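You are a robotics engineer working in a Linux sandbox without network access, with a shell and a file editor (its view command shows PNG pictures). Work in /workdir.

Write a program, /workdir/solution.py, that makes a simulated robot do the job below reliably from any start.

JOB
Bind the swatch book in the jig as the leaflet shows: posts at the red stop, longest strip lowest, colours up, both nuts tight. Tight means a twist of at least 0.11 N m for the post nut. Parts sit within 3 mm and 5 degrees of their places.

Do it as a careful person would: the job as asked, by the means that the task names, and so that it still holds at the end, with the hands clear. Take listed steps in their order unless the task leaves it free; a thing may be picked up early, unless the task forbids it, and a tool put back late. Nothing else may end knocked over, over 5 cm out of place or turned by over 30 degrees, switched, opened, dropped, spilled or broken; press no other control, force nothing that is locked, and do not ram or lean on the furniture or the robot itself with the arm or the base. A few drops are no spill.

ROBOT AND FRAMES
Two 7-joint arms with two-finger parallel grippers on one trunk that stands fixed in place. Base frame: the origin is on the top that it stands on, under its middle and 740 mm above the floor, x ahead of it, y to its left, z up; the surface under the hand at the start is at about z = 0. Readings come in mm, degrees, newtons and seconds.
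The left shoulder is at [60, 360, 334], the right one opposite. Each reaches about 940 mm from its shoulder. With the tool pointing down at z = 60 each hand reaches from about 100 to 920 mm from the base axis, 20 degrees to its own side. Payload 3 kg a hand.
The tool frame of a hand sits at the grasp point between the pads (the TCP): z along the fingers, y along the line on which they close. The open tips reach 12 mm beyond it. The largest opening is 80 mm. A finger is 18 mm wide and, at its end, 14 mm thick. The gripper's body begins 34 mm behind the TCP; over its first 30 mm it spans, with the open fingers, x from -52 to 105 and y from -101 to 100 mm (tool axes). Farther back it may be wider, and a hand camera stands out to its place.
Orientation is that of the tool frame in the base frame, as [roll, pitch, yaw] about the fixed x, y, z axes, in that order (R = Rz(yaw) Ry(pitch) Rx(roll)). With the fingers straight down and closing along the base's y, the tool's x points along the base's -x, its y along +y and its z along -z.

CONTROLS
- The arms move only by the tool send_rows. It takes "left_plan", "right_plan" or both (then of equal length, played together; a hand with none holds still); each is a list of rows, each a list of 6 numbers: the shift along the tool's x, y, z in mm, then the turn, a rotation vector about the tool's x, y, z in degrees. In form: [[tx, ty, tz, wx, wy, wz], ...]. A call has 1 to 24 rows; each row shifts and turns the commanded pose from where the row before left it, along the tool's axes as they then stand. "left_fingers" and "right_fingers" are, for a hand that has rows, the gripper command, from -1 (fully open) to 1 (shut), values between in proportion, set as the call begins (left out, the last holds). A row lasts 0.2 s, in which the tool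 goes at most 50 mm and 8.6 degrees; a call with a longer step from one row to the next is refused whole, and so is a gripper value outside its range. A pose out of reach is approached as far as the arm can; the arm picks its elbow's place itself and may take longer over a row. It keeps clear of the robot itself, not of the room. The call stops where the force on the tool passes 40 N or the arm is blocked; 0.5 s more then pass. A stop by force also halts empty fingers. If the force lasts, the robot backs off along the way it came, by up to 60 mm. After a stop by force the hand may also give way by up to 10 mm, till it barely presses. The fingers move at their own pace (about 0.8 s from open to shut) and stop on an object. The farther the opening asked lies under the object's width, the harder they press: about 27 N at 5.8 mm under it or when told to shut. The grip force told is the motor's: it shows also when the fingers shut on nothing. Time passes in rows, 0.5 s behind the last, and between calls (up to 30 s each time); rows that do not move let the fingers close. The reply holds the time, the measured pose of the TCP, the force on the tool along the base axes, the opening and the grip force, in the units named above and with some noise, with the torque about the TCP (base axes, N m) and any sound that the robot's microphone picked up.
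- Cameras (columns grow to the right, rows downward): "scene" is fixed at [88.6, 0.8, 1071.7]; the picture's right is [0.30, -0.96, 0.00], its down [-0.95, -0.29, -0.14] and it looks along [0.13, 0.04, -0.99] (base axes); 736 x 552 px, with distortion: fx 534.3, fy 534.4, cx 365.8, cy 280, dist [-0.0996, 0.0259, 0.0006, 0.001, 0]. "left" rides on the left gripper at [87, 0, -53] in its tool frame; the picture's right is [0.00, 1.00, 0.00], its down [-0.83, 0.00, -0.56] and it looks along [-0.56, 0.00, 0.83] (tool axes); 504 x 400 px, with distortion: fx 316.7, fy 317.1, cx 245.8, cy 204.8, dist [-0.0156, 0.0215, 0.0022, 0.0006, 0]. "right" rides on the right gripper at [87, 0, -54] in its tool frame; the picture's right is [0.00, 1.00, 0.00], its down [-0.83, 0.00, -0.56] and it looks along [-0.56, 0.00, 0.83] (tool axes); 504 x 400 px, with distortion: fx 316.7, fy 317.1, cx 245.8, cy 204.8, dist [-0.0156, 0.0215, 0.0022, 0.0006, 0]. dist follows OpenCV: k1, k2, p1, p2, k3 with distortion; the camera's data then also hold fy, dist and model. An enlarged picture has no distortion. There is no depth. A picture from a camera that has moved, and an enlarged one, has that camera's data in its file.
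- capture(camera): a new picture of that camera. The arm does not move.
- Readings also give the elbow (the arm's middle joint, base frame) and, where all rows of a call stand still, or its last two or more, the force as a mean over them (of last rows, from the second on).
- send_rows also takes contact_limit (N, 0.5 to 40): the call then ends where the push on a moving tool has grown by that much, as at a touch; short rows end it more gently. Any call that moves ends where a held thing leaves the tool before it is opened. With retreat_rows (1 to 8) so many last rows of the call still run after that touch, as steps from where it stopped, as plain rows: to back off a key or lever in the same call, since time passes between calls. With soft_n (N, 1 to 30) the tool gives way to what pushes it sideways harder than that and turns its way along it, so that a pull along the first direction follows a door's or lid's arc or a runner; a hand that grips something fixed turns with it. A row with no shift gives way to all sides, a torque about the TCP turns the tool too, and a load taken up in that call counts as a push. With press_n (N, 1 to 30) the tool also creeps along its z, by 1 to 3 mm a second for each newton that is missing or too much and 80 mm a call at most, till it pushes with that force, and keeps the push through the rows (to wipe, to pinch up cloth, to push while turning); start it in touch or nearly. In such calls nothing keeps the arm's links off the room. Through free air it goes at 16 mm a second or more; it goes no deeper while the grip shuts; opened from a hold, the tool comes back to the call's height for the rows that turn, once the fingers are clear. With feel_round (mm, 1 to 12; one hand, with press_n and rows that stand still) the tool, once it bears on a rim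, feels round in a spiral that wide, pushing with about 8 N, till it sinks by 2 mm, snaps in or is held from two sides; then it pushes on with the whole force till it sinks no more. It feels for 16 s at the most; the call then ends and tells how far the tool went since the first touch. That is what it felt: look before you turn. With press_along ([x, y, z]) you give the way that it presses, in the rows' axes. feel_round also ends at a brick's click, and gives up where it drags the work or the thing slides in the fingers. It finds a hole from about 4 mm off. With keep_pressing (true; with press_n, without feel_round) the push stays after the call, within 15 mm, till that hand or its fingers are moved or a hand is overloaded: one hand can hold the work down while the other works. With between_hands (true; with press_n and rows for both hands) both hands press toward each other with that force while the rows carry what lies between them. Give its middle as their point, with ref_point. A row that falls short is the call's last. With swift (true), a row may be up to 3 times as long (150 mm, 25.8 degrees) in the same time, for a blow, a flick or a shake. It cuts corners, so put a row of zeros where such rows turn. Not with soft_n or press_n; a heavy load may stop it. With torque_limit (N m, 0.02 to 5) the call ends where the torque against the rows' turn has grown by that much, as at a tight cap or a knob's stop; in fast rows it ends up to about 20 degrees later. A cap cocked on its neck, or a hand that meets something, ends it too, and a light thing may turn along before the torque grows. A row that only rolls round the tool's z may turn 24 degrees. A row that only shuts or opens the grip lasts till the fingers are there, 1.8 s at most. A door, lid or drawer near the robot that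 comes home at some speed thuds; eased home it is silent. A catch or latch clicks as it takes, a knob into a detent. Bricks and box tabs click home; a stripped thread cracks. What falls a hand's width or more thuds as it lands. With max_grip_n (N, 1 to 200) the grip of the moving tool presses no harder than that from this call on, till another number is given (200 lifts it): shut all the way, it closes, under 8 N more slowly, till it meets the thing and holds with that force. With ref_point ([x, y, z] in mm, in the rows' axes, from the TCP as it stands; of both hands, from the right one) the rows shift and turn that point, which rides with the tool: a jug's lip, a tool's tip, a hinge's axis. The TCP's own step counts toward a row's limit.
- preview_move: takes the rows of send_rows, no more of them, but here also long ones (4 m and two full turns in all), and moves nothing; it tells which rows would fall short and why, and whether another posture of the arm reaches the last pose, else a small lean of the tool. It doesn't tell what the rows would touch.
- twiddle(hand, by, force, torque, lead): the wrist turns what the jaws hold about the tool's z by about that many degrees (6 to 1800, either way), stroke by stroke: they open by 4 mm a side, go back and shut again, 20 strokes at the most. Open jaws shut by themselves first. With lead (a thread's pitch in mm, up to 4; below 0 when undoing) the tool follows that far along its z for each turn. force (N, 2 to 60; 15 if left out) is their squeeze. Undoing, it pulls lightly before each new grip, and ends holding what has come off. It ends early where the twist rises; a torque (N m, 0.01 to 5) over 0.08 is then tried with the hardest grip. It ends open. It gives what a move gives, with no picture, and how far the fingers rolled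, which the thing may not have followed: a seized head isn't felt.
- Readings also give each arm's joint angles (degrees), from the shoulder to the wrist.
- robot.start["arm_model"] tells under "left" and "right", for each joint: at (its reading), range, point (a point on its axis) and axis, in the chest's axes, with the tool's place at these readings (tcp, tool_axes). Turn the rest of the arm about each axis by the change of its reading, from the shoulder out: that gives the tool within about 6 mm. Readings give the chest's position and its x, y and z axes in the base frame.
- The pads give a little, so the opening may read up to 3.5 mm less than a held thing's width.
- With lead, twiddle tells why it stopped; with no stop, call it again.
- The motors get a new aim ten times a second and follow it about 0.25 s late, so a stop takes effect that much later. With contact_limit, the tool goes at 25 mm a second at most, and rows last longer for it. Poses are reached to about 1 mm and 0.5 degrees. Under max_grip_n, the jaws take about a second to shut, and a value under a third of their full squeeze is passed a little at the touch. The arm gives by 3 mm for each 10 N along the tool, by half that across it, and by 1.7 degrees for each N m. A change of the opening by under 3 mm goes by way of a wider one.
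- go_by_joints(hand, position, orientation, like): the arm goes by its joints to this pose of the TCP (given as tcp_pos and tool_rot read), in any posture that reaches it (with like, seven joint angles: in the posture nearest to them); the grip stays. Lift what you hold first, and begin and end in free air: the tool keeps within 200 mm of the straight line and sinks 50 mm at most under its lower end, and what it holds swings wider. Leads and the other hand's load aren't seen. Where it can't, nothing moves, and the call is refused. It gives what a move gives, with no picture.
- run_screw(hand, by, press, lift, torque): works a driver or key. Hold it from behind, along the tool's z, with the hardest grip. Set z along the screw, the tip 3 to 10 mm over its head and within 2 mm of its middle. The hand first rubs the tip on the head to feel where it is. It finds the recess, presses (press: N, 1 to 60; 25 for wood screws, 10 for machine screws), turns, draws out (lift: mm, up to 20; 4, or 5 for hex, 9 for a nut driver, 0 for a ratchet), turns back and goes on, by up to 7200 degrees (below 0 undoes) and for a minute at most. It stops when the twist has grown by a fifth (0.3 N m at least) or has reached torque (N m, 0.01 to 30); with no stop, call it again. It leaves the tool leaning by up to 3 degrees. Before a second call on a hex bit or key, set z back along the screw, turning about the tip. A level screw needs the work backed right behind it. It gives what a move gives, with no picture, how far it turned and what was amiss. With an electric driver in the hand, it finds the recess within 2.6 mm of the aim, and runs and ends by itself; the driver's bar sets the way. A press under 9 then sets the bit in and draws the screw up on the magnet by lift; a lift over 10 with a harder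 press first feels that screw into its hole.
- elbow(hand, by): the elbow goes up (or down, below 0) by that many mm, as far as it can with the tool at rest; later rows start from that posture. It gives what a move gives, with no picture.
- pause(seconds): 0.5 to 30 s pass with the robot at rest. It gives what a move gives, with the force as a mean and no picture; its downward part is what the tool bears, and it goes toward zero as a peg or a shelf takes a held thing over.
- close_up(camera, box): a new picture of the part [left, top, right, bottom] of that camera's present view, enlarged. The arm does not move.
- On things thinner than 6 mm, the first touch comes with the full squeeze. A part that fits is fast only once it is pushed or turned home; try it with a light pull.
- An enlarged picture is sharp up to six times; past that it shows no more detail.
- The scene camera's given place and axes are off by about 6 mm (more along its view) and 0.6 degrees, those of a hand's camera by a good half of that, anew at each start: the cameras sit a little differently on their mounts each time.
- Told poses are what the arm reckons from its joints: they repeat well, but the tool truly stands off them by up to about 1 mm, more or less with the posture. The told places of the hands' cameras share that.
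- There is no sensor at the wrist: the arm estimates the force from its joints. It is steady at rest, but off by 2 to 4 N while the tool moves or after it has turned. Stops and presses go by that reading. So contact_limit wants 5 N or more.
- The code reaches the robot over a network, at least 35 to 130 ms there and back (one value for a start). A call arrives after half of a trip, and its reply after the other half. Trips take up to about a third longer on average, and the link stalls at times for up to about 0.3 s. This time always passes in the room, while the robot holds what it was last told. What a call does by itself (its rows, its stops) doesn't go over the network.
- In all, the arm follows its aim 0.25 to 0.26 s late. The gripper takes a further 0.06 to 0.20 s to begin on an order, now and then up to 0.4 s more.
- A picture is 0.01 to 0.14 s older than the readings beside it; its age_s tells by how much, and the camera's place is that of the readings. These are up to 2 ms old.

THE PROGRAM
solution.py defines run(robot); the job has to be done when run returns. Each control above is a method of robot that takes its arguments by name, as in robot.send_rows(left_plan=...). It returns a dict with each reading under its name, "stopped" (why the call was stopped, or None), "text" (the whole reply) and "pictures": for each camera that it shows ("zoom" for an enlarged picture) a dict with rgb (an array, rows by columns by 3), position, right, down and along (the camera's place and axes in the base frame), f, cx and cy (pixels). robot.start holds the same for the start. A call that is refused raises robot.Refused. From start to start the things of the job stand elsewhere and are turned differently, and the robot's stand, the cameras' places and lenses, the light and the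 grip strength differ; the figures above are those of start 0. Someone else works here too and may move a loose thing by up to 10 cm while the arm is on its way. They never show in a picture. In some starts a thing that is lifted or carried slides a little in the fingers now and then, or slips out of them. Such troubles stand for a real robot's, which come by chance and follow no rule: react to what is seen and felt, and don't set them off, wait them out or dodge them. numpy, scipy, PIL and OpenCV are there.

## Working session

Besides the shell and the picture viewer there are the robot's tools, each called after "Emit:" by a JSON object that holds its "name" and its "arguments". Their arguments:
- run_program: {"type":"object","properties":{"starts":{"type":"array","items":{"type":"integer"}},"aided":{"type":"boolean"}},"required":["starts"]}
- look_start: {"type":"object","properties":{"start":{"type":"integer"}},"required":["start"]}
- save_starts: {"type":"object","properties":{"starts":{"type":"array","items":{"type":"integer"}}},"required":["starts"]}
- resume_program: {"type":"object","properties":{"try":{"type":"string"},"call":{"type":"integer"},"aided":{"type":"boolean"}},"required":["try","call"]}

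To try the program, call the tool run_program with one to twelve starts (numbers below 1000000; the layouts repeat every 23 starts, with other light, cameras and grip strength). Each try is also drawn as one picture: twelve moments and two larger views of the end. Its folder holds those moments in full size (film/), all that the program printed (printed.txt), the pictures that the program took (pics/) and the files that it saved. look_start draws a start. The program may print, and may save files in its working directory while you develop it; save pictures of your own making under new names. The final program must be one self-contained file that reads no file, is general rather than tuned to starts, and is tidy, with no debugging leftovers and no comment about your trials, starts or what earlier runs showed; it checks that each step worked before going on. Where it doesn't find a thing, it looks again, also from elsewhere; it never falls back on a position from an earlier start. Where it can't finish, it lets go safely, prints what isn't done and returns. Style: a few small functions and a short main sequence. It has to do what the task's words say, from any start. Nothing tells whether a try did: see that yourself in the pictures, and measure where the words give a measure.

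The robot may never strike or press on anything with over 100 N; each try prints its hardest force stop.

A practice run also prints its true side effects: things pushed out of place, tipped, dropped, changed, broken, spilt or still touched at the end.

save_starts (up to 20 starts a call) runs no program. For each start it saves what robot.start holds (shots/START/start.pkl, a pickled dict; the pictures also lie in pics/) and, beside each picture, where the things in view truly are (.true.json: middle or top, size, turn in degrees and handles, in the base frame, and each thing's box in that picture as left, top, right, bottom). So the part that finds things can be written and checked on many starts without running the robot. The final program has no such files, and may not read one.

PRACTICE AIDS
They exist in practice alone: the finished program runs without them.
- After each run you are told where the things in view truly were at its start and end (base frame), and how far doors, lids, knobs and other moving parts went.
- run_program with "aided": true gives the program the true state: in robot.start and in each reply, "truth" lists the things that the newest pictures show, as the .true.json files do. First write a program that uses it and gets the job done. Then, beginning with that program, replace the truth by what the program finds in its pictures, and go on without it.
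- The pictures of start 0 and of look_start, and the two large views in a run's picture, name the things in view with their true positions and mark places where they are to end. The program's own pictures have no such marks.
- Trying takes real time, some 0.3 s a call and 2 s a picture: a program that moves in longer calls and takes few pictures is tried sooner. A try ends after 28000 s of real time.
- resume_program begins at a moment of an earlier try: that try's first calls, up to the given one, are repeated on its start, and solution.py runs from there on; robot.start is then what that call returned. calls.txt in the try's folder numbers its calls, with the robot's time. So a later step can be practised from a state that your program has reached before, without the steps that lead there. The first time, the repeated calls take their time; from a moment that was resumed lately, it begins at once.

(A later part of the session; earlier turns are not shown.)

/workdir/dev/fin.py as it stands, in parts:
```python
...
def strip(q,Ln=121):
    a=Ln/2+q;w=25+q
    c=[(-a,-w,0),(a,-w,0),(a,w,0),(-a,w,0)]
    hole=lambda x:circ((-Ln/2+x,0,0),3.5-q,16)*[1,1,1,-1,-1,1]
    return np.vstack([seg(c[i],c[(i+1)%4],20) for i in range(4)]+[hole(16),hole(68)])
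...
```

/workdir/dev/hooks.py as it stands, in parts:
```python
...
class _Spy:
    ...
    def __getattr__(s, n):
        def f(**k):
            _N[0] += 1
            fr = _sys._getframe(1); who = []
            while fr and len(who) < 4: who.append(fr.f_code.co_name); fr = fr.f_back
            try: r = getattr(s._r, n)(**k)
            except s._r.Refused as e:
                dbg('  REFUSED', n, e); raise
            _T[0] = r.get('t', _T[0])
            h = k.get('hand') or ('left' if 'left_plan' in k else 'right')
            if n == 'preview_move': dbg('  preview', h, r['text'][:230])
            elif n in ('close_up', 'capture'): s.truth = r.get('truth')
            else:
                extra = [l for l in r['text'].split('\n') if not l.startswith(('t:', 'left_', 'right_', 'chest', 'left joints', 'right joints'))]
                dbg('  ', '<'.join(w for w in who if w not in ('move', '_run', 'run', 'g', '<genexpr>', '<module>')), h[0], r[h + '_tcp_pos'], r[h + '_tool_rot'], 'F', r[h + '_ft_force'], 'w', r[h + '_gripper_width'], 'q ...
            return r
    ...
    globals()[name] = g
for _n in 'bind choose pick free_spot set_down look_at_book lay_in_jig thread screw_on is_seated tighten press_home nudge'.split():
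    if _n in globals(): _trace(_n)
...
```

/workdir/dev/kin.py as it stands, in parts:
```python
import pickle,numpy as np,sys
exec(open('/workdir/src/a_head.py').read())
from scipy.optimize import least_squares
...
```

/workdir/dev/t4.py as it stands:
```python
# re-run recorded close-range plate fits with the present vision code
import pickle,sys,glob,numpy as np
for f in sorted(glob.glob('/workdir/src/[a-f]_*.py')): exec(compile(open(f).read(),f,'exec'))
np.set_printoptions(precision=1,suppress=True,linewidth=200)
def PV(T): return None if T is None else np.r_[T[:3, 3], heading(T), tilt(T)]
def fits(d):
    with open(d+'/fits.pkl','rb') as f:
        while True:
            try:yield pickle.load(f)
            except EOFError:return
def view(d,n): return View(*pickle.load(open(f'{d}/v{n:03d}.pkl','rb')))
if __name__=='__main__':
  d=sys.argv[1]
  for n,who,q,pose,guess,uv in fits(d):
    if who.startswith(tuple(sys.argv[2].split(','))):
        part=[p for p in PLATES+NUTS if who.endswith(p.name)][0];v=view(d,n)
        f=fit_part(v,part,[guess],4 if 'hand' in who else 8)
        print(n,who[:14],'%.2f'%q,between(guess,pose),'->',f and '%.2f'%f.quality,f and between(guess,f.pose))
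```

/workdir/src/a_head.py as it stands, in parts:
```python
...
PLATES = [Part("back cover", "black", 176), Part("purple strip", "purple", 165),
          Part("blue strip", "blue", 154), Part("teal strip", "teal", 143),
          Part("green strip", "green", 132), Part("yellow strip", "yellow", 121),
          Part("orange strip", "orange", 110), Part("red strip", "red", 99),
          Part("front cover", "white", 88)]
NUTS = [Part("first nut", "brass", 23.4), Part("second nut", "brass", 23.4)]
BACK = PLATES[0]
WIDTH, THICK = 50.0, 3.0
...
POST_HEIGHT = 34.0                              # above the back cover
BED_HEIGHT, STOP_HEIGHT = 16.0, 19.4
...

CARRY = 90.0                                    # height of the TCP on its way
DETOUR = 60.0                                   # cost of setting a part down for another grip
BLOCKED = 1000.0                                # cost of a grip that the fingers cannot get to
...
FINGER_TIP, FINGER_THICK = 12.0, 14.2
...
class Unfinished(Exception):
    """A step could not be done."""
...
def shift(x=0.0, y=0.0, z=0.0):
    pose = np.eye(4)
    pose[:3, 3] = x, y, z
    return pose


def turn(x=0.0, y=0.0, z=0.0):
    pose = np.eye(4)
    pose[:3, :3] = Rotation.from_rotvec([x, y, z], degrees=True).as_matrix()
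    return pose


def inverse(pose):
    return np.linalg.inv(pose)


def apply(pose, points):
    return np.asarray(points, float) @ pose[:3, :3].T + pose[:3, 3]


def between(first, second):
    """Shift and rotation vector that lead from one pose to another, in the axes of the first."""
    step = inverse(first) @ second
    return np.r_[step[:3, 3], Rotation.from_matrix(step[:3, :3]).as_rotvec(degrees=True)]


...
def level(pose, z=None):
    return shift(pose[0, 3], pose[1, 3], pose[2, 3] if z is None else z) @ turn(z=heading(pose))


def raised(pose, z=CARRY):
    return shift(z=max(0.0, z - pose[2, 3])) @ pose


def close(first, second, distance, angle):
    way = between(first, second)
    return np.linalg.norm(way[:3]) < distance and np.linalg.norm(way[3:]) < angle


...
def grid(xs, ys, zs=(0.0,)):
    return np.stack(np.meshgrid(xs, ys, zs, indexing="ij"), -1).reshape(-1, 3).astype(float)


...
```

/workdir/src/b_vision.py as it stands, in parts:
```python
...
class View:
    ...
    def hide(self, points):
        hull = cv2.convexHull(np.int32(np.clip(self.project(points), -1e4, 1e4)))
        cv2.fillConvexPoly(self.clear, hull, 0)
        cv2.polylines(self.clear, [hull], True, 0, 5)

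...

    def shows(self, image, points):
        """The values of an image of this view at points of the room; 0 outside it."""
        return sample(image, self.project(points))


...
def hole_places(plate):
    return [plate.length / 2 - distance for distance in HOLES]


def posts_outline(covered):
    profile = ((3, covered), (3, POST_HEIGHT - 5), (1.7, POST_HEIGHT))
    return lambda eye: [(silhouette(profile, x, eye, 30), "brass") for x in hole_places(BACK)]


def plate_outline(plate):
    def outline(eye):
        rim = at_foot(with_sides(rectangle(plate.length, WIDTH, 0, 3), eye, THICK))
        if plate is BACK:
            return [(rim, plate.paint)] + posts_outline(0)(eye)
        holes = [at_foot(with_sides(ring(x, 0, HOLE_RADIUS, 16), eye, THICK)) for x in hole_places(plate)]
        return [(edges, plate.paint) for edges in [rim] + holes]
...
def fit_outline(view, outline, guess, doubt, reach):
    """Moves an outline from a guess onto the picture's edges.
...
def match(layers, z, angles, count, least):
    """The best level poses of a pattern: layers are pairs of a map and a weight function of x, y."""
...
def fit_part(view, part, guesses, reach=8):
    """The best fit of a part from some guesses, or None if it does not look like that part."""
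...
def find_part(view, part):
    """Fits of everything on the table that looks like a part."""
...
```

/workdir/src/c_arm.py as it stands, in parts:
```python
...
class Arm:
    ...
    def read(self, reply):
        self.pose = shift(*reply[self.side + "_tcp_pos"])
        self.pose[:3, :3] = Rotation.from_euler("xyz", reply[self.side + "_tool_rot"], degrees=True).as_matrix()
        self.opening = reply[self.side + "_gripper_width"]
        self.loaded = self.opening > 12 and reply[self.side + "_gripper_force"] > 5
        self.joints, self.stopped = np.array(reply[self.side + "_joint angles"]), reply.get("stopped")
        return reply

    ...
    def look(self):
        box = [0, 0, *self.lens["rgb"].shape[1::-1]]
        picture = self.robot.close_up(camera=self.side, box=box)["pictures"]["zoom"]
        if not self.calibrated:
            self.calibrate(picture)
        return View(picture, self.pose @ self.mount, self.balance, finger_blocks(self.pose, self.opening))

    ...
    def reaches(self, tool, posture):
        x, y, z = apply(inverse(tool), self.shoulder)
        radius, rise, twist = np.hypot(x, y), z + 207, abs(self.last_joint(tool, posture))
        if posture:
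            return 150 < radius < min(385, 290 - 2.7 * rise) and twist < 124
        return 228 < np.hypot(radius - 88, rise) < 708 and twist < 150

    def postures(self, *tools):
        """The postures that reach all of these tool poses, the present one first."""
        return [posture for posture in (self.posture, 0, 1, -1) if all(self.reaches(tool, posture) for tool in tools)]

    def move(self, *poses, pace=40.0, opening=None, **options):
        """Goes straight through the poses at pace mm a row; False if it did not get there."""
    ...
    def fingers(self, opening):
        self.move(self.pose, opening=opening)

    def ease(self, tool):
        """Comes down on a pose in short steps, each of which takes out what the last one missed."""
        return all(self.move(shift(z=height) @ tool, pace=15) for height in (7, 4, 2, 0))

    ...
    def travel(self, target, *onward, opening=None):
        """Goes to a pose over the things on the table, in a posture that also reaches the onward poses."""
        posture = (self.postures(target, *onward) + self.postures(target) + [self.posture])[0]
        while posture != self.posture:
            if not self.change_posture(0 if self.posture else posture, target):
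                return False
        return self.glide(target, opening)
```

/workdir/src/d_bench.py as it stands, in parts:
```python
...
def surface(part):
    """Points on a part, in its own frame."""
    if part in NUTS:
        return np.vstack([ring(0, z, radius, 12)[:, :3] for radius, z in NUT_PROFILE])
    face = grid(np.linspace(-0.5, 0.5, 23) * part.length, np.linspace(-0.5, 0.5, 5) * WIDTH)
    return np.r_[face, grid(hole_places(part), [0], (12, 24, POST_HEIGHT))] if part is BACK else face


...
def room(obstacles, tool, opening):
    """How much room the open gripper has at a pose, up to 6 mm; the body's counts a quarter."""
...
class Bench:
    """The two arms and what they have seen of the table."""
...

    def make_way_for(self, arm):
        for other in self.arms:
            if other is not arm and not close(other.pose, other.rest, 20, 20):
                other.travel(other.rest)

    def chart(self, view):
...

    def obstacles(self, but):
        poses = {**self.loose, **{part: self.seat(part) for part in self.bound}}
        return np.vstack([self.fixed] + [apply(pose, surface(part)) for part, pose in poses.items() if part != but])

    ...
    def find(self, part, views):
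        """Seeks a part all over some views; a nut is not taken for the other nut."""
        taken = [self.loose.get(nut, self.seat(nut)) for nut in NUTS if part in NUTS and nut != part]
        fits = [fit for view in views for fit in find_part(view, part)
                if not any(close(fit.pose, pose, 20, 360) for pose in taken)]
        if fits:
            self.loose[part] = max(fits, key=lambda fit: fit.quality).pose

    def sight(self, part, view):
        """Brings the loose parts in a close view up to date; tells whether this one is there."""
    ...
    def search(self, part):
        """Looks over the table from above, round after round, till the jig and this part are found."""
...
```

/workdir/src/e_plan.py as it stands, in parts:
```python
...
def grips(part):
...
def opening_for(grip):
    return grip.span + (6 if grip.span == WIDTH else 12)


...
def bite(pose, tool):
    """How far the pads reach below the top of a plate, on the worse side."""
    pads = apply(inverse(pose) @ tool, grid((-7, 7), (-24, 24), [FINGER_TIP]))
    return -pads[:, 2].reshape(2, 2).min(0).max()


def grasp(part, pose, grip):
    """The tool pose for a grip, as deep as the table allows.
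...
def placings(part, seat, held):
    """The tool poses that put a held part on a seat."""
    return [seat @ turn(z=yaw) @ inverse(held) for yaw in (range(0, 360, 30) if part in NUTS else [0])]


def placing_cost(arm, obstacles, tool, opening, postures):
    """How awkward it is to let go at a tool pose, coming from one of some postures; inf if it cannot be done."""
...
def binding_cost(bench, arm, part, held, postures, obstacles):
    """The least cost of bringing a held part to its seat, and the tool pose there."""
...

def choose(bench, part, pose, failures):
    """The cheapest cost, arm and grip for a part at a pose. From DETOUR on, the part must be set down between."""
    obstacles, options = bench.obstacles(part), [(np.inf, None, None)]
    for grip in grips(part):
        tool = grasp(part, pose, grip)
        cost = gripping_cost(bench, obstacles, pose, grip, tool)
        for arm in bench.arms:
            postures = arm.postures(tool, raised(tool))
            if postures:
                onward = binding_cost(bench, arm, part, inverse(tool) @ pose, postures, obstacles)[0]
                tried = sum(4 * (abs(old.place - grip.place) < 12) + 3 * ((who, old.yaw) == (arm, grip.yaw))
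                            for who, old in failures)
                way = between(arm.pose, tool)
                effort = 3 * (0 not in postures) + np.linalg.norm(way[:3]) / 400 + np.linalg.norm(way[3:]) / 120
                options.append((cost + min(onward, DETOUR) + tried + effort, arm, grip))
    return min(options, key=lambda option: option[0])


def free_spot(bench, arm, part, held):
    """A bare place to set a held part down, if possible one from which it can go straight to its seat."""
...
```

```bash
cd /workdir && sed -i 's/holes = \[at_foot(with_sides(ring(x, 0, HOLE_RADIUS, 16), eye, THICK)) for/holes = [with_sides(ring(x, 0, HOLE_RADIUS, 16), eye, THICK) for/' src/b_vision.py && python dev/t4.py runs/009_start5 in_hand,sight | awk '{print}' | sed -E 's/ +/ /g; s/\[ /[/g; s/ \]/]/g' | python -c "
import sys,re
import numpy as np
dq=[]
for l in sys.stdin:
    m=re.match(r'(\d+) (.*) (\d\.\d\d) \[(.*)\] -> (\S+) \[?([^\]]*)',l)
    if m[5]=='None': print(l,end='');continue
    a=np.array(m[4].split(),float);b=np.array(m[6].split(),float);dq.append(float(m[5])-float(m[3]))
    if abs(a-b).max()>.45 or abs(dq[-1])>.08:print(l,end='')
print(len(dq),np.mean(dq))"
```

```text
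16 sight back cov 0.89 [0.2 0.4 0.2 0.2 0.1 -0.1] -> 0.86 [0.2 0.3 -0.3 -0.4 0. -0.]
25 in_hand back c 0.87 [0.3 0.6 0.4 0.3 0.3 -0.3] -> 0.74 [0.4 0.2 -0.2 -0.2 -0.1 0.1]
37 sight back cov 0.78 [0.7 -0.6 1.1 -0.2 -0.1 0.1] -> 0.68 [0.8 -0.6 0.6 -1. -0.1 0.2]
41 sight purple s 1.00 [2.5 -1.8 -5.8 0.2 1.5 0.5] -> 1.00 [2.5 -1.8 -4.3 0.2 1.5 0.5]
43 sight purple s 0.95 [-0.5 0.2 -0.9 -0. 0.2 0.] -> 0.94 [-0.5 0.2 -0.2 -0. 0.2 0.]
95 sight blue str 1.00 [1. -1.4 -5.6 -1.1 2.7 -0.3] -> 1.00 [1. -1.4 -4.9 -1.1 2.7 -0.3]
97 sight blue str 1.00 [-0.2 -0.3 -0.5 -0.1 0. -0.] -> 0.98 [-0.3 -0.3 -0. -0.1 -0. -0.]
198 in_hand green 0.77 [-0.1 0.2 0. -0.9 -0.1 0.] -> 0.75 [-0.1 0.3 -0. -1.4 0. 0.1]
249 in_hand orange 0.80 [0.5 0.1 -0.9 -0.4 -0.1 -0.2] -> 0.88 [0.3 0. -1. 0.1 -0.1 -0.2]
251 in_hand orange 0.79 [-0.4 -0.1 -0.2 0.4 0.1 0.1] -> 0.92 [-0.3 -0.1 -0.2 0.4 0.1 0.1]
277 in_hand red st 0.88 [0.1 -0.1 -0. -0.2 0.2 -0.] -> 0.70 [0.5 -0.1 -0. -0. 0.2 -0.1]
279 in_hand red st 0.70 [-1.2 0.2 2.1 0.4 -3.4 0.3] -> 0.75 [0.5 -0. 0.2 -0.1 -0.2 -0.]
285 in_hand red st 0.71 [-0. 0.4 0.1 2.1 0.1 1.3] -> None None
294 sight front co 1.00 [-0.4 1.6 -0.3 0.4 0.1 0.] -> 1.00 [-0.4 1.6 0.2 0.5 0.1 0.]
307 in_hand front 0.68 [-0.3 0. -0.2 0.3 -0.2 -0.2] -> None None
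313 in_hand front 0.84 [0.2 0. 0. 0.2 0. -0.1] -> 0.96 [-0. 0. -0. 0.2 -0. -0.1]
351 sight second n 0.00 [0. 0. 0. -0. -0. 0.] -> None None
364 sight second n 0.32 [-1.3 1. 0. 0. 0. -0.] -> None None
379 sight second n 0.35 [-2.7 -0.5 0.1 0. 0. -0.] -> None None
392 sight second n 0.40 [-1.4 1.3 -0.1 -0. 0. -0.] -> None None
406 sight second n 0.56 [0.9 -0.2 -0. -0. -0. 0.] -> None None
419 sight second n 0.42 [-1.3 1.3 0. -0. -0. -0.] -> None None
432 sight second n 0.40 [-1.3 1.8 -0.1 -0. 0. -0.] -> None None
445 sight second n 0.27 [0.3 -2.5 -0. 0. 0. -0.] -> None None
459 sight second n 0.50 [0.9 4.5 -0. -0. 0. 0.] -> None None
474 sight second n 0.28 [-1.2 -2.4 0.1 -0. -0. 0.] -> None None
489 sight second n 0.40 [1. 0.2 -0.1 -0. -0. -0.] -> None None
516 sight second n 0.27 [-0.5 -1.6 0. 0. 0. 0.] -> None None
530 sight second n 0.40 [1. -1.3 -0. -0. -0. 0.] -> None None
543 sight second n 0.20 [-1.3 1.2 -0. -0. -0. -0.] -> None None
556 sight second n 0.20 [-2.4 2.6 -0.1 -0. 0. -0.] -> None None
571 sight second n 0.20 [0.7 1. -0.1 0. 0. 0.] -> None None
586 sight second n 0.35 [0.8 1.5 -0. 0. -0. 0.] -> None None
599 sight second n 0.15 [-0.2 -0. -0. 0. -0. -0.] -> None None
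614 sight second n 0.32 [-0.6 -0.3 -0. -0. -0. -0.] -> None None
629 sight second n 0.55 [3.5 -1.7 0. 0. 0. 0.] -> None None
71 -0.004929577464788732
```

```bash
cd /workdir && python - <<'E'
p='src/d_bench.py';s=open(p).read()
s=s.replace('''    def make_way_for(self, arm):
        for other in self.arms:
            if other is not arm and not close(other.pose, other.rest, 20, 20):
                other.travel(other.rest)
''','''    def make_way_for(self, arm):
        if not all(other.park() for other in self.arms if other is not arm):
            raise Unfinished("one arm cannot get out of the other's way")
''')
s=s.replace('''        fits = [fit for view in views for fit in find_part(view, part)
                if not any(close(fit.pose, pose, 20, 360) for pose in taken)]
''','''        fits = [fit for view in views for fit in find_part(view, part)
                if not any(view.in_line(fit.pose, pose) for pose in taken)]
''')
open(p,'w').write(s)
p='src/b_vision.py';s=open(p).read()
s=s.replace('''    def shows(self, image, points):''','''    def in_line(self, first, second):
        """Whether two places lie within 18 mm of one line of sight."""
        ray, other = (pose[:3, 3] - self.camera[:3, 3] for pose in (first, second))
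        return np.linalg.norm(np.cross(ray, other)) < 18 * np.linalg.norm(ray)

    def shows(self, image, points):''')
open(p,'w').write(s)
p='src/c_arm.py';s=open(p).read()
s+='''
    def park(self):
        return close(self.pose, self.rest, 20, 20) or self.travel(self.rest) or self.travel(self.rest)
'''
open(p,'w').write(s)
E
cat > src/f_task.py <<'E'


# ---------------------------------------------------------------- handling parts

def in_hand(arm, part, held, view=None):
    """The pose of a held part in the tool frame, or None if it is gone."""
    if not arm.loaded:
        return None
    view = view or arm.look()
    guesses = [arm.pose @ turn(y=lean) @ held for lean in (0, -8, 8)]
    fit = fit_part(view, part, guesses, 4) or fit_part(view, part, guesses, 10)
    return inverse(arm.pose) @ fit.pose if fit else held


def pick(bench, arm, part, grip):
    """Grips a part under the hand and lifts it; gives its pose in the tool frame, or None."""
    above = grasp(part, bench.loose[part], grip) @ shift(z=-28)
    if not (arm.move(raised(above), above, opening=opening_for(grip)) and bench.sight(part, arm.look())):
        return None
    pose = bench.loose[part]
    tool = grasp(part, pose, grip)
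    start = tool @ shift(z=-11 if grip.span == WIDTH else -20)
    if not (close(tool @ shift(z=-28), above, 6, 6) and arm.ease(start)):
        return None
    arm.move(tool, pace=2, contact_limit=8)
    if between(arm.pose, tool)[2] < 2.2 or (grip.span == WIDTH and bite(pose, arm.pose) > 1):
        arm.fingers(0)
        if -8 < arm.opening - grip.span < 2:
            held = inverse(arm.pose) @ pose
            arm.move(shift(z=30) @ arm.pose, pace=10)
            return in_hand(arm, part, held)
        arm.fingers(max(opening_for(grip), arm.opening + 6))
    arm.move(above)
    return None


def fetch(bench, part, failures):
    """Finds a part and picks it up; gives the arm and the part's pose in its tool frame."""
    looked = False
    for _ in range(20):
        if part not in bench.loose:
            bench.search(part)
        cost, arm, grip = choose(bench, part, bench.loose[part], failures)
        if arm is None or (looked and cost >= BLOCKED):
            raise Unfinished("no grip on it is in reach")
        tool = grasp(part, bench.loose[part], grip)
        if looked and close(arm.pose, raised(tool), 40, 35) and arm.reaches(tool, arm.posture):
            held = pick(bench, arm, part, grip)
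            if held is not None:
                return arm, held
            looked = False
        else:
            bench.make_way_for(arm)
            looked = arm.travel(raised(tool), tool, opening=80) and bench.sight(part, arm.look())
        if not looked:
            failures.append((arm, grip))
    raise Unfinished("I could not get a grip on it")


def resting(part, seat, held):
    """The tool pose that brings a held part as near its seat as the finger tips allow."""
    tool = seat @ inverse(held)
    tips = apply(inverse(held), grid((-7, 7), (-40, 40), [FINGER_TIP]))[:, 2].min()
    return shift(z=max(0.3, 0.8 - tips - (0 if part in NUTS else THICK))) @ tool


def let_go(arm):
    if arm.loaded:
        arm.fingers(arm.opening + 9)
    arm.move(raised(arm.pose), pace=15)


def set_down(bench, arm, part, held):
    """Lays a held part on the bare table."""
    spot = free_spot(bench, arm, part, held)
    bench.loose[part] = spot = bench.loose[part] if spot is None else spot
    tool = resting(part, spot, held)
    if arm.travel(shift(z=8) @ tool, tool):
        arm.move(tool, pace=2, contact_limit=8)
    elif arm.loaded:
        arm.move(shift(z=tool[2, 3] - arm.pose[2, 3]) @ arm.pose, pace=5, contact_limit=8)
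    let_go(arm)


def look_at_book(bench, arm, part, held, tool):
    """Carries a part to just beside its seat and measures it and the book in one picture."""
    middle = apply(inverse(tool) @ bench.book, (np.mean(hole_places(BACK)), 0, 0))
    obstacles = bench.obstacles(part)
    stands = [raised(tool @ shift(middle[0] - ahead, middle[1] + aside), 85)
              for ahead in (35, 10) for aside in (-55, 55)] + [raised(tool)]
    stand = min(stands, key=lambda stand: (not arm.postures(stand, tool), room(obstacles, stand, WIDTH) < 5))
    if not (arm.travel(stand, tool) or (arm.loaded and arm.travel(raised(tool), tool))):
        return None
    view = arm.look()
    held = in_hand(arm, part, held, view)
    if held is not None:
        view.hide(apply(arm.pose @ held, np.r_[surface(part), surface(part) - (0, 0, THICK)]))
        bench.note_book(view)
    return held


def lay_in_jig(bench, arm, part, held):
    """Lowers the back cover and rubs it round under a light push till it is between the stops."""
    seat = bench.seat(part)
    if not arm.ease(shift(z=5) @ seat @ inverse(held)):
        return False
    arm.move(seat @ inverse(held), pace=2, contact_limit=8)
    corners = [(-2, -2), (-2, 2), (2, 2), (2, -2), (0, 0)]
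    arm.move(arm.pose, arm.pose, arm.pose, press_n=6)
    height = arm.pose[2, 3] - (seat @ inverse(held))[2, 3]
    arm.move(*[seat @ shift(x, y, height) @ inverse(held) for x, y in corners], pace=0.85, press_n=6)
    return True


def thread(bench, arm, part, held):
    """Lowers a plate over both posts; tells whether they have come through its holes."""
    seat = bench.seat(part)
    tips = POST_HEIGHT - THICK * (PLATES.index(part) - 1)
    for x, y in AIMS:
        tool = seat @ shift(x, y) @ inverse(held)
        if not arm.ease(shift(z=tips + 2) @ tool):
            return False
        arm.move(shift(z=tips - 6) @ tool, pace=1.5, contact_limit=8)
        held = in_hand(arm, part, held)
        if held is None:
            return False
        holes = apply(inverse(seat) @ arm.pose @ held, grid(hole_places(part), [0]))
        if holes[:, 2].max() < tips - 3 and abs(holes[:, 1]).max() < 3:
            end = resting(part, seat @ shift(x / 2, y / 2), held)
            if not arm.move(end, pace=4, contact_limit=12):
                arm.move(end, pace=4, contact_limit=8)
            return True
        arm.move(shift(z=8) @ arm.pose)
    return False


def turn_tight(bench, arm, nut):
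    """Turns the nut between the fingers till the twist stops them; gives how far that was, or None."""
    rolled = 0
    for _ in range(6):
        reply = arm.read(arm.robot.twiddle(hand=arm.side, by=720, force=15, torque=TWIST, lead=PITCH))
        rolled += reply["fingers rolled"]
        if arm.stopped:
            return rolled if "torque asked" in arm.stopped else None
        if arm.pose[2, 3] - FINGER_TIP < bench.seat(nut)[2, 3] + 3:
            break
    return None


def screw_on(bench, arm, part, held):
    """Sets a nut on the tip of its post and runs it down; tells whether the tip went in."""
    seat = bench.seat(part)
    tip = POST_HEIGHT - THICK * (len(PLATES) - 1)
    for x, y in AIMS:
        tool = min(placings(part, seat @ shift(x, y), held), key=lambda tool: abs(between(arm.pose, tool)[5]))
        if not arm.ease(shift(z=tip + 3) @ tool):
            return False
        arm.move(shift(z=3) @ tool, pace=1.5, contact_limit=8)
        held = in_hand(arm, part, held)
        if held is None:
            return False
        if between(seat, arm.pose @ held)[2] < tip - 2.5:
            turn_tight(bench, arm, part)
            return True
        arm.move(shift(z=8) @ arm.pose)
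    return False


def is_seated(bench, arm, part):
    """Looks whether a part that was let go lies in its place."""
    bench.loose[part] = seat = bench.seat(part)
    if not bench.sight(part, arm.look()):
        return False
    limits = (5, 5, 9, 9, 9, 180) if part in NUTS else (2.2, 2.2, 2, 2.5, 1, 1.5) if part is BACK else (3, 3, 3, 4, 2, 3)
    return (abs(between(seat, bench.loose[part])) < limits).all()


def bind(bench, part):
    """Brings one part to its place in the book, trying again till it is seen there."""
    put = lay_in_jig if part is BACK else screw_on if part in NUTS else thread
    failures = []
    for _ in range(8):
        arm, held = fetch(bench, part, failures)
        cost, tool = binding_cost(bench, arm, part, held, [arm.posture], bench.obstacles(part))
        seen = look_at_book(bench, arm, part, held, tool) if cost < np.inf else None
        if seen is not None and put(bench, arm, part, seen):
            let_go(arm)
            if is_seated(bench, arm, part):
                del bench.loose[part]
                bench.bound.append(part)
                return
        elif arm.loaded:
            set_down(bench, arm, part, held)
        else:
            arm.move(raised(arm.pose), opening=80)
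            bench.sight(part, arm.look())
    raise Unfinished("it would not go into its place")


def try_nut(bench, nut):
    """Takes hold of a nut on its post and tightens it; tells whether it was tight already."""
    obstacles = bench.obstacles(nut)
    options = [(arm, grasp(nut, bench.seat(nut), grip)) for arm in bench.arms for grip in grips(nut)]
    arm, tool = min(options, key=lambda option: effort(*option) + placing_cost(
        option[0], obstacles, option[1], nut.length + 14, [option[0].posture]))
    bench.make_way_for(arm)
    if not (arm.travel(shift(z=30) @ tool, tool, opening=nut.length + 14) and arm.move(tool, pace=4, contact_limit=10)):
        raise Unfinished("I cannot get at the " + nut.name)
    rolled = turn_tight(bench, arm, nut)
    let_go(arm)
    return rolled is not None and rolled < 20


def tighten(bench):
    """Tries both nuts in turn till neither gives any more."""
    if not any(all([try_nut(bench, nut) for nut in NUTS]) for _ in range(4)):
        raise Unfinished("the nuts do not get tight")


def run(robot):
    bench = Bench(robot)
    try:
        for part in PLATES + NUTS:
            bind(bench, part)
        tighten(bench)
        print("The swatch book is bound.")
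    except (Unfinished, robot.Refused) as reason:
        left = [part.name for part in PLATES + NUTS if part not in bench.bound] + ["tightening the nuts"]
        print(f"Stopped at: {left[0]} ({reason}). Not done: {', '.join(left)}.")
    for arm in bench.arms:
        arm.park()
E
python - <<'E'
p='/workdir/src/e_plan.py';s=open(p).read()
s=s.replace('''def choose(bench''','''def effort(arm, tool):
    way = between(arm.pose, tool)
    return np.linalg.norm(way[:3]) / 400 + np.linalg.norm(way[3:]) / 120


def choose(bench''')
s=s.replace('''                way = between(arm.pose, tool)
                effort = 3 * (0 not in postures) + np.linalg.norm(way[:3]) / 400 + np.linalg.norm(way[3:]) / 120
                options.append((cost + min(onward, DETOUR) + tried + effort, arm, grip))''','''                options.append((cost + min(onward, DETOUR) + tried + effort(arm, tool) + 3 * (0 not in postures), arm, grip))''')
open(p,'w').write(s)
p='/workdir/src/a_head.py';s=open(p).read()
s=s.replace('''
CARRY = 90.0 ''','''PITCH, TWIST = 1.0, 0.16                        # of the thread; N m to which a nut is tightened

AIMS = ((0, 0), (0, 0), (0, 1.6), (0, -1.6), (1.6, 0), (-1.6, 0))           # tried in turn over a post
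CARRY = 90.0 ''')
open(p,'w').write(s)
p='/workdir/dev/hooks.py';s=open(p).read()
s=s.replace("tighten press_home nudge","try_nut turn_tight press_home nudge").replace("extra or '')","extra or '', 'STOP' if r.get('stopped') else '')")
open(p,'w').write(s)
p='/workdir/src/d_bench.py';s=open(p).read()
s=s.replace('''    def obstacles(self, but):''','''    def note_book(self, view):
        """Measures in a close view where the book is, or where the empty jig will hold it."""
        if self.bound:
            covered = THICK * (min(len(self.bound), len(PLATES)) - 1)
            pose, quality = fit_outline(view, posts_outline(covered), level(self.book, BED_HEIGHT + THICK),
                                        (1.5, 1.5, 0.6, 0.1, 0.1, 0.3), 2.5)
        else:
            pose, quality = fit_outline(view, jig_outline, self.jig, (4, 4, 0.7, 0.1, 0.1, 1), 5)
            pose = pose @ shift(z=BED_HEIGHT + THICK)
        if quality > 0.5:
            self.book = level(pose)

    def obstacles(self, but):''')
open(p,'w').write(s)
E
dev/mkd.sh
```

```text
(no output)
```

Emit:
{"name": "run_program", "arguments": {"starts": [0,2,3,4,6,8], "aided": true}}

```text
start 0: the program ran to its end; ended at 905 s after 400 calls; force stops 0; side effects: none; picture: runs/015_start0/film.png
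truly, at the start (base frame, mm): back cover middle [192.0, 58.0, 24.0], turned -69.0 degrees; colour strip middle [309.0, -377.0, 13.0], turned 9.0 degrees; colour strip middle [243.0, 382.0, 13.0], turned -10.0 degrees; colour strip middle [270.0, 223.0, 14.0], turned 0.0 degrees; colour strip middle [270.0, 300.0, 14.0], turned 0.0 degrees; colour strip middle [270.0, -225.0, 14.0], turned 0.0 degrees; colour strip middle [270.0, -300.0, 14.0], turned 0.0 degrees; colour strip middle [271.0, 153.0, 14.0], turned -2.0 degrees; front cover middle [180.0, -129.0, 2.0], turned -28.0 degrees; post nut middle [372.0, -265.0, 12.0], turned 149.0 degrees; post nut middle [482.0, -248.0, 12.0], turned 140.0 degrees; green ink can middle [635.0, -330.0, 46.0], turned -87.0 degrees; orange ink can middle [645.0, -465.0, 46.0], turned -80.0 degrees; leaflet middle [603.0, 0.0, 133.0], turned -90.0 degrees; keeper bar middle [335.0, -510.0, 15.0], turned 0.0 degrees; thumb nut middle [400.0, -590.0, 13.0], turned -180.0 degrees
truly, at the end (base frame, mm): back cover middle [270.0, 0.0, 35.0], turned -89.0 degrees; colour strip middle [270.0, 6.0, 22.0], turned -90.0 degrees; colour strip middle [270.0, 11.0, 24.0], turned -90.0 degrees; colour strip middle [270.0, 16.0, 27.0], turned -90.0 degrees; colour strip middle [269.0, 22.0, 30.0], turned -90.0 degrees; colour strip middle [270.0, 28.0, 33.0], turned -90.0 degrees; colour strip middle [270.0, 34.0, 36.0], turned -90.0 degrees; colour strip middle [270.0, 38.0, 39.0], turned -90.0 degrees; front cover middle [270.0, 44.0, 42.0], turned -90.0 degrees; post nut middle [270.0, 20.0, 55.0], turned -145.0 degrees; post nut middle [269.0, 72.0, 55.0], turned -26.0 degrees; plastic ball middle [197.0, -667.0, 16.0], turned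 -90.0 degrees; steel ball middle [197.0, -625.0, 16.0], turned -90.0 degrees; glass ball middle [197.0, -583.0, 16.0], turned -90.0 degrees; thumb nut middle [400.0, -658.0, 13.0], turned -180.0 degrees; thumb nut middle [400.0, -590.0, 13.0], turned -180.0 degrees
The swatch book is bound.

start 2: the program ran to its end; ended at 368 s after 299 calls; force stops 1, the hardest at 40 N; side effects: none; picture: runs/015_start2/film.png
truly, at the start (base frame, mm): back cover middle [389.0, 272.0, 28.0], turned 143.0 degrees; colour strip middle [321.0, -82.0, 11.0], turned -6.0 degrees; colour strip middle [276.0, 697.0, 14.0], turned -5.0 degrees; colour strip middle [237.0, 526.0, 12.0], turned -2.0 degrees; colour strip middle [270.0, 600.0, 14.0], turned 0.0 degrees; colour strip middle [270.0, 75.0, 14.0], turned 0.0 degrees; colour strip middle [270.0, 0.0, 14.0], turned 0.0 degrees; colour strip middle [277.0, 450.0, 14.0], turned -1.0 degrees; front cover middle [270.0, 150.0, 14.0], turned 0.0 degrees; post nut middle [359.0, 142.0, 12.0], turned 147.0 degrees; post nut middle [473.0, 70.0, 12.0], turned 55.0 degrees; green ink can middle [635.0, -30.0, 46.0], turned -87.0 degrees; leaflet middle [604.0, 300.0, 133.0], turned -90.0 degrees; orange ink can middle [645.0, -165.0, 46.0], turned -80.0 degrees
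truly, at the end (base frame, mm): back cover middle [270.0, 300.0, 35.0], turned -90.0 degrees; colour strip middle [270.0, 305.0, 22.0], turned -90.0 degrees; colour strip middle [271.0, 310.0, 25.0], turned -90.0 degrees; colour strip middle [270.0, 316.0, 28.0], turned -90.0 degrees; colour strip middle [269.0, 321.0, 31.0], turned -90.0 degrees; colour strip middle [269.0, 327.0, 34.0], turned -90.0 degrees; colour strip middle [270.0, 0.0, 14.0], turned 0.0 degrees; colour strip middle [277.0, 450.0, 14.0], turned -1.0 degrees; front cover middle [270.0, 150.0, 14.0], turned 0.0 degrees; post nut middle [359.0, 142.0, 12.0], turned 147.0 degrees; leaflet middle [604.0, 300.0, 133.0], turned -90.0 degrees
Stopped at: orange strip (one arm cannot get out of the other's way). Not done: orange strip, red strip, front cover, first nut, second nut, tightening the nuts.

start 3: the program ran to its end; ended at 371 s after 229 calls; force stops 0; side effects: none; picture: runs/015_start3/film.png
truly, at the start (base frame, mm): back cover middle [429.0, 599.0, 19.0], turned 88.0 degrees; colour strip middle [333.0, -13.0, 8.0], turned 19.0 degrees; colour strip middle [228.0, 805.0, 11.0], turned 8.0 degrees; colour strip middle [270.0, 625.0, 14.0], turned 0.0 degrees; colour strip middle [268.0, 711.0, 14.0], turned -1.0 degrees; colour strip middle [270.0, 175.0, 14.0], turned 0.0 degrees; colour strip middle [266.0, 109.0, 14.0], turned 0.0 degrees; colour strip middle [270.0, 550.0, 14.0], turned 0.0 degrees; front cover middle [383.0, 284.0, 2.0], turned 13.0 degrees; post nut middle [442.0, 203.0, 12.0], turned -119.0 degrees; post nut middle [369.0, 143.0, 12.0], turned -21.0 degrees; green ink can middle [635.0, 70.0, 46.0], turned -87.0 degrees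; orange ink can middle [645.0, -65.0, 46.0], turned -80.0 degrees; thumb nut middle [400.0, -190.0, 13.0], turned 180.0 degrees; keeper bar middle [335.0, -110.0, 15.0], turned 0.0 degrees; leaflet middle [590.0, 363.0, 133.0], turned -88.0 degrees
truly, at the end (base frame, mm): back cover middle [269.0, 400.0, 35.0], turned -90.0 degrees; colour strip middle [269.0, 405.0, 22.0], turned -90.0 degrees; colour strip middle [269.0, 411.0, 25.0], turned -90.0 degrees; colour strip middle [269.0, 416.0, 28.0], turned -90.0 degrees; colour strip middle [269.0, 422.0, 31.0], turned -90.0 degrees; colour strip middle [270.0, 175.0, 14.0], turned 0.0 degrees; colour strip middle [266.0, 109.0, 14.0], turned 0.0 degrees; colour strip middle [270.0, 550.0, 14.0], turned 0.0 degrees; front cover middle [383.0, 284.0, 2.0], turned 13.0 degrees; post nut middle [442.0, 203.0, 12.0], turned -119.0 degrees; post nut middle [369.0, 143.0, 12.0], turned -21.0 degrees; rubber wheel middle [403.0, -591.0, 22.0], turned -90.0 degrees; brush wheel middle [403.0, -511.0, 22.0], turned -90.0 degrees
Stopped at: yellow strip (no grip on it is in reach). Not done: yellow strip, orange strip, red strip, front cover, first nut, second nut, tightening the nuts.

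start 4: the program ran to its end; ended at 1048 s after 628 calls; force stops 1, the hardest at 40 N; side effects: none; picture: runs/015_start4/film.png
truly, at the start (base frame, mm): back cover middle [364.0, 453.0, 25.0], turned -104.0 degrees; colour strip middle [253.0, -108.0, 11.0], turned -10.0 degrees; colour strip middle [335.0, 700.0, 10.0], turned -12.0 degrees; colour strip middle [270.0, 525.0, 14.0], turned 0.0 degrees; colour strip middle [270.0, 600.0, 14.0], turned 0.0 degrees; colour strip middle [270.0, 75.0, 14.0], turned 0.0 degrees; colour strip middle [270.0, 0.0, 14.0], turned 0.0 degrees; colour strip middle [270.0, 450.0, 14.0], turned 0.0 degrees; front cover middle [274.0, 151.0, 14.0], turned 2.0 degrees; post nut middle [430.0, 171.0, 12.0], turned 143.0 degrees; post nut middle [384.0, 125.0, 12.0], turned -171.0 degrees; green ink can middle [635.0, -30.0, 46.0], turned -87.0 degrees; leaflet middle [584.0, 340.0, 133.0], turned -91.0 degrees; orange ink can middle [645.0, -165.0, 46.0], turned -80.0 degrees; keeper bar middle [335.0, -210.0, 15.0], turned 0.0 degrees
truly, at the end (base frame, mm): back cover middle [271.0, 300.0, 35.0], turned -90.0 degrees; colour strip middle [271.0, 304.0, 21.0], turned -90.0 degrees; colour strip middle [271.0, 310.0, 24.0], turned -90.0 degrees; colour strip middle [270.0, 316.0, 27.0], turned -90.0 degrees; colour strip middle [270.0, 322.0, 30.0], turned -90.0 degrees; colour strip middle [270.0, 327.0, 33.0], turned -90.0 degrees; colour strip middle [271.0, 332.0, 36.0], turned -90.0 degrees; colour strip middle [271.0, 339.0, 39.0], turned -91.0 degrees; front cover middle [272.0, 344.0, 42.0], turned -90.0 degrees; post nut middle [430.0, 171.0, 12.0], turned 143.0 degrees; post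 nut middle [231.0, 287.0, 20.0], turned -126.0 degrees; rubber wheel middle [403.0, -691.0, 22.0], turned -90.0 degrees; brush wheel middle [403.0, -611.0, 22.0], turned -90.0 degrees
Stopped at: first nut (I could not get a grip on it). Not done: first nut, second nut, tightening the nuts.

start 6: the program ran to its end; ended at 1389 s after 751 calls; force stops 0; side effects: none; picture: runs/015_start6/film.png
truly, at the start (base frame, mm): back cover middle [424.0, 259.0, 26.0], turned -86.0 degrees; colour strip middle [334.0, -102.0, 10.0], turned -10.0 degrees; colour strip middle [256.0, 678.0, 14.0], turned -1.0 degrees; colour strip middle [223.0, 531.0, 11.0], turned -1.0 degrees; colour strip middle [270.0, 600.0, 14.0], turned 0.0 degrees; colour strip middle [270.0, 75.0, 14.0], turned 0.0 degrees; colour strip middle [270.0, 0.0, 14.0], turned 0.0 degrees; colour strip middle [274.0, 458.0, 14.0], turned 3.0 degrees; front cover middle [243.0, 152.0, 13.0], turned 2.0 degrees; post nut middle [450.0, 120.0, 12.0], turned -175.0 degrees; post nut middle [377.0, 127.0, 12.0], turned -5.0 degrees; green ink can middle [635.0, -30.0, 46.0], turned -87.0 degrees; leaflet middle [591.0, 290.0, 133.0], turned -89.0 degrees; orange ink can middle [645.0, -165.0, 46.0], turned -80.0 degrees
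truly, at the end (base frame, mm): back cover middle [270.0, 300.0, 35.0], turned -90.0 degrees; colour strip middle [270.0, 305.0, 21.0], turned -90.0 degrees; colour strip middle [269.0, 311.0, 24.0], turned -90.0 degrees; colour strip middle [270.0, 316.0, 27.0], turned -90.0 degrees; colour strip middle [270.0, 321.0, 30.0], turned -90.0 degrees; colour strip middle [269.0, 327.0, 33.0], turned -90.0 degrees; colour strip middle [270.0, 332.0, 36.0], turned -90.0 degrees; colour strip middle [270.0, 338.0, 39.0], turned -90.0 degrees; front cover middle [293.0, 352.0, 43.0], turned -84.0 degrees; post nut middle [450.0, 120.0, 12.0], turned -175.0 degrees; post nut middle [377.0, 127.0, 12.0], turned -5.0 degrees; rubber wheel middle [403.0, -691.0, 22.0], turned -90.0 degrees; brush wheel middle [403.0, -611.0, 22.0], turned -90.0 degrees
Stopped at: front cover (I could not get a grip on it). Not done: front cover, first nut, second nut, tightening the nuts.

start 8: the program ran to its end; ended at 208 s after 103 calls; force stops 0; side effects: none; picture: runs/015_start8/film.png
truly, at the start (base frame, mm): back cover middle [412.0, 556.0, 19.0], turned 40.0 degrees; colour strip middle [304.0, 17.0, 13.0], turned 3.0 degrees; colour strip middle [274.0, 766.0, 14.0], turned 0.0 degrees; colour strip middle [270.0, 625.0, 14.0], turned 0.0 degrees; colour strip middle [270.0, 700.0, 14.0], turned 0.0 degrees; colour strip middle [270.0, 175.0, 14.0], turned 0.0 degrees; colour strip middle [270.0, 100.0, 14.0], turned 0.0 degrees; colour strip middle [152.0, 491.0, 2.0], turned 0.0 degrees; front cover middle [270.0, 250.0, 14.0], turned 0.0 degrees; post nut middle [369.0, 296.0, 12.0], turned -6.0 degrees; post nut middle [433.0, 149.0,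 12.0], turned 125.0 degrees; green ink can middle [635.0, 70.0, 46.0], turned -87.0 degrees; orange ink can middle [645.0, -65.0, 46.0], turned -80.0 degrees; keeper bar middle [335.0, -110.0, 15.0], turned 0.0 degrees; thumb nut middle [400.0, -190.0, 13.0], turned 180.0 degrees; thumb nut middle [400.0, -258.0, 13.0], turned 180.0 degrees
truly, at the end (base frame, mm): back cover middle [269.0, 401.0, 35.0], turned -90.0 degrees; colour strip middle [269.0, 406.0, 22.0], turned -90.0 degrees; colour strip middle [274.0, 766.0, 14.0], turned 0.0 degrees; colour strip middle [270.0, 625.0, 14.0], turned 0.0 degrees; colour strip middle [270.0, 700.0, 14.0], turned 0.0 degrees; colour strip middle [270.0, 175.0, 14.0], turned 0.0 degrees; colour strip middle [270.0, 100.0, 14.0], turned 0.0 degrees; colour strip middle [152.0, 491.0, 2.0], turned 0.0 degrees; front cover middle [270.0, 250.0, 14.0], turned 0.0 degrees; post nut middle [369.0, 296.0, 12.0], turned -6.0 degrees; post nut middle [433.0, 149.0, 12.0], turned 125.0 degrees; rubber wheel middle [403.0, -591.0, 22.0], turned -90.0 degrees; brush wheel middle [403.0, -511.0, 22.0], turned -90.0 degrees
Stopped at: blue strip (no grip on it is in reach). Not done: blue strip, teal strip, green strip, yellow strip, orange strip, red strip, front cover, first nut, second nut, tightening the nuts.
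```

```bash
cd /workdir && cat > dev/sm.py <<'E'
# one line per run: the calls each part took and what went amiss
import sys,re
for d in sys.argv[1:]:
    out=[];cur=None
    for l in open(f'/workdir/runs/{d}/log.txt'):
        m=re.match(r'\[(\d+) ',l)
        if not m:continue
        n=int(m[1]);ev=None
        if '=====' in l: cur=[l.split('===== ')[1][:3]+'@%d'%n];out.append(cur);continue
        if '>> pick' in l: ev=re.search(r'pick (\w)\D+?(-?\d)',l).expand(r'\1\2')+('!' if 'None' in l else '')
        elif '>> look_at_book' in l and 'None' in l: ev='LOST%d'%n
        elif re.search('>> (thread|screw_on|lay_in_jig|is_seated|try_nut).*False',l): ev=l.split()[3].upper()+str(n)
        elif '>> set_down' in l: ev='setdown%d'%n
        elif '>> turn_tight' in l: ev='T'+l.split('-> ')[1].strip().replace('.0','')
        elif '>> ' in l and l.split()[3] in ('upright','nudge','drag','right_nut','flip'): ev=l.split()[3]+str(n)
        elif 'REFUSED' in l: ev='ref%d'%n
        elif 'out of reach' in l: ev='short%d'%n
        elif 'search' in l and not any(e.startswith('search') for e in cur[-1:]) and n>20: ev='search%d'%n
        elif 'STOP' in l and 'as much as was asked' not in l and 'torque asked' not in l: ev='STOP%d'%n
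        elif 'sound' in l or 'heard' in l: ev='snd%d'%n
        if ev and cur is not None: cur.append(ev)
    print(d,'|',' '.join(c[0]+':'+','.join(c[1:14])+('..' if len(c)>14 else '') for c in out),'| end',n,l.split()[-1][:5])
E
python dev/sm.py 015_start{0,2,3,4,6,8}
```

```text
015_start0 | bac@0:r0 pur@35:short39,ref41,short42,ref44,ref45,short46,ref48,ref49,short50,ref52,ref53,short54,ref56.. blu@135:short138,r0!,ref140,ref141,short142,short144,r0!,ref146,ref147,r0,ref162,ref163 tea@175:r0 gre@199:r0 yel@223:l0 ora@253:l0 red@277:r0 fro@306:l0 fir@333:l0,T2162 sec@360:l0,T2162,T2,T2 | end 400 44.45
015_start2 | bac@0:search21,r0 pur@49:r0 blu@78:l0 tea@114:l-1 gre@138:l-1 yel@163:STOP178,r0!,r0,short202 ora@203:short204,ref205,ref206,short207,short208,ref209,ref210,short211,short212,ref213,ref214,short215,short216.. | end 299 40.31
015_start3 | bac@0:l0 pur@43:l0,setdown64,r0 blu@90:l0,setdown113,l0 tea@152:STOP163,l-1!,l-1 gre@187:l0 yel@220: | end 229 35.77
015_start4 | bac@0:l0 pur@43:l0,setdown62,STOP78,r0,short81,ref83,ref84,ref85 blu@97:ref99,ref100,l0 tea@132:l-1 gre@156:l-1 yel@181:r0 ora@213:ref215,ref216,r0,short234,ref236,ref237,ref238 red@250:ref252,ref253,l1 fro@282:r0 fir@314:ref316,ref317,r0,short334,ref336,ref337,ref338,short339,ref341,ref342,ref343,short344,ref346.. | end 628 55.67
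015_start6 | bac@0:l0,short39,short40,short43,IS_SEATED46,search48,short62,r0!,ref64,ref65,short66,ref68,ref69.. pur@117:ref119,ref120,r0 blu@149:ref151,ref152,STOP165,l0!,l0,STOP178,setdown179,search182,l0 tea@224:l-1 gre@248:l-1 yel@272:r0 ora@302:ref304,ref305,r0,short322,ref324,ref325,ref326 red@338:ref340,ref341,l1 fro@370:r0,STOP393,LOST393,search398,ref574,ref575,search580 | end 751 94.25
015_start8 | bac@0:l0 pur@42:search52,l0 blu@97: | end 103 26.56
```

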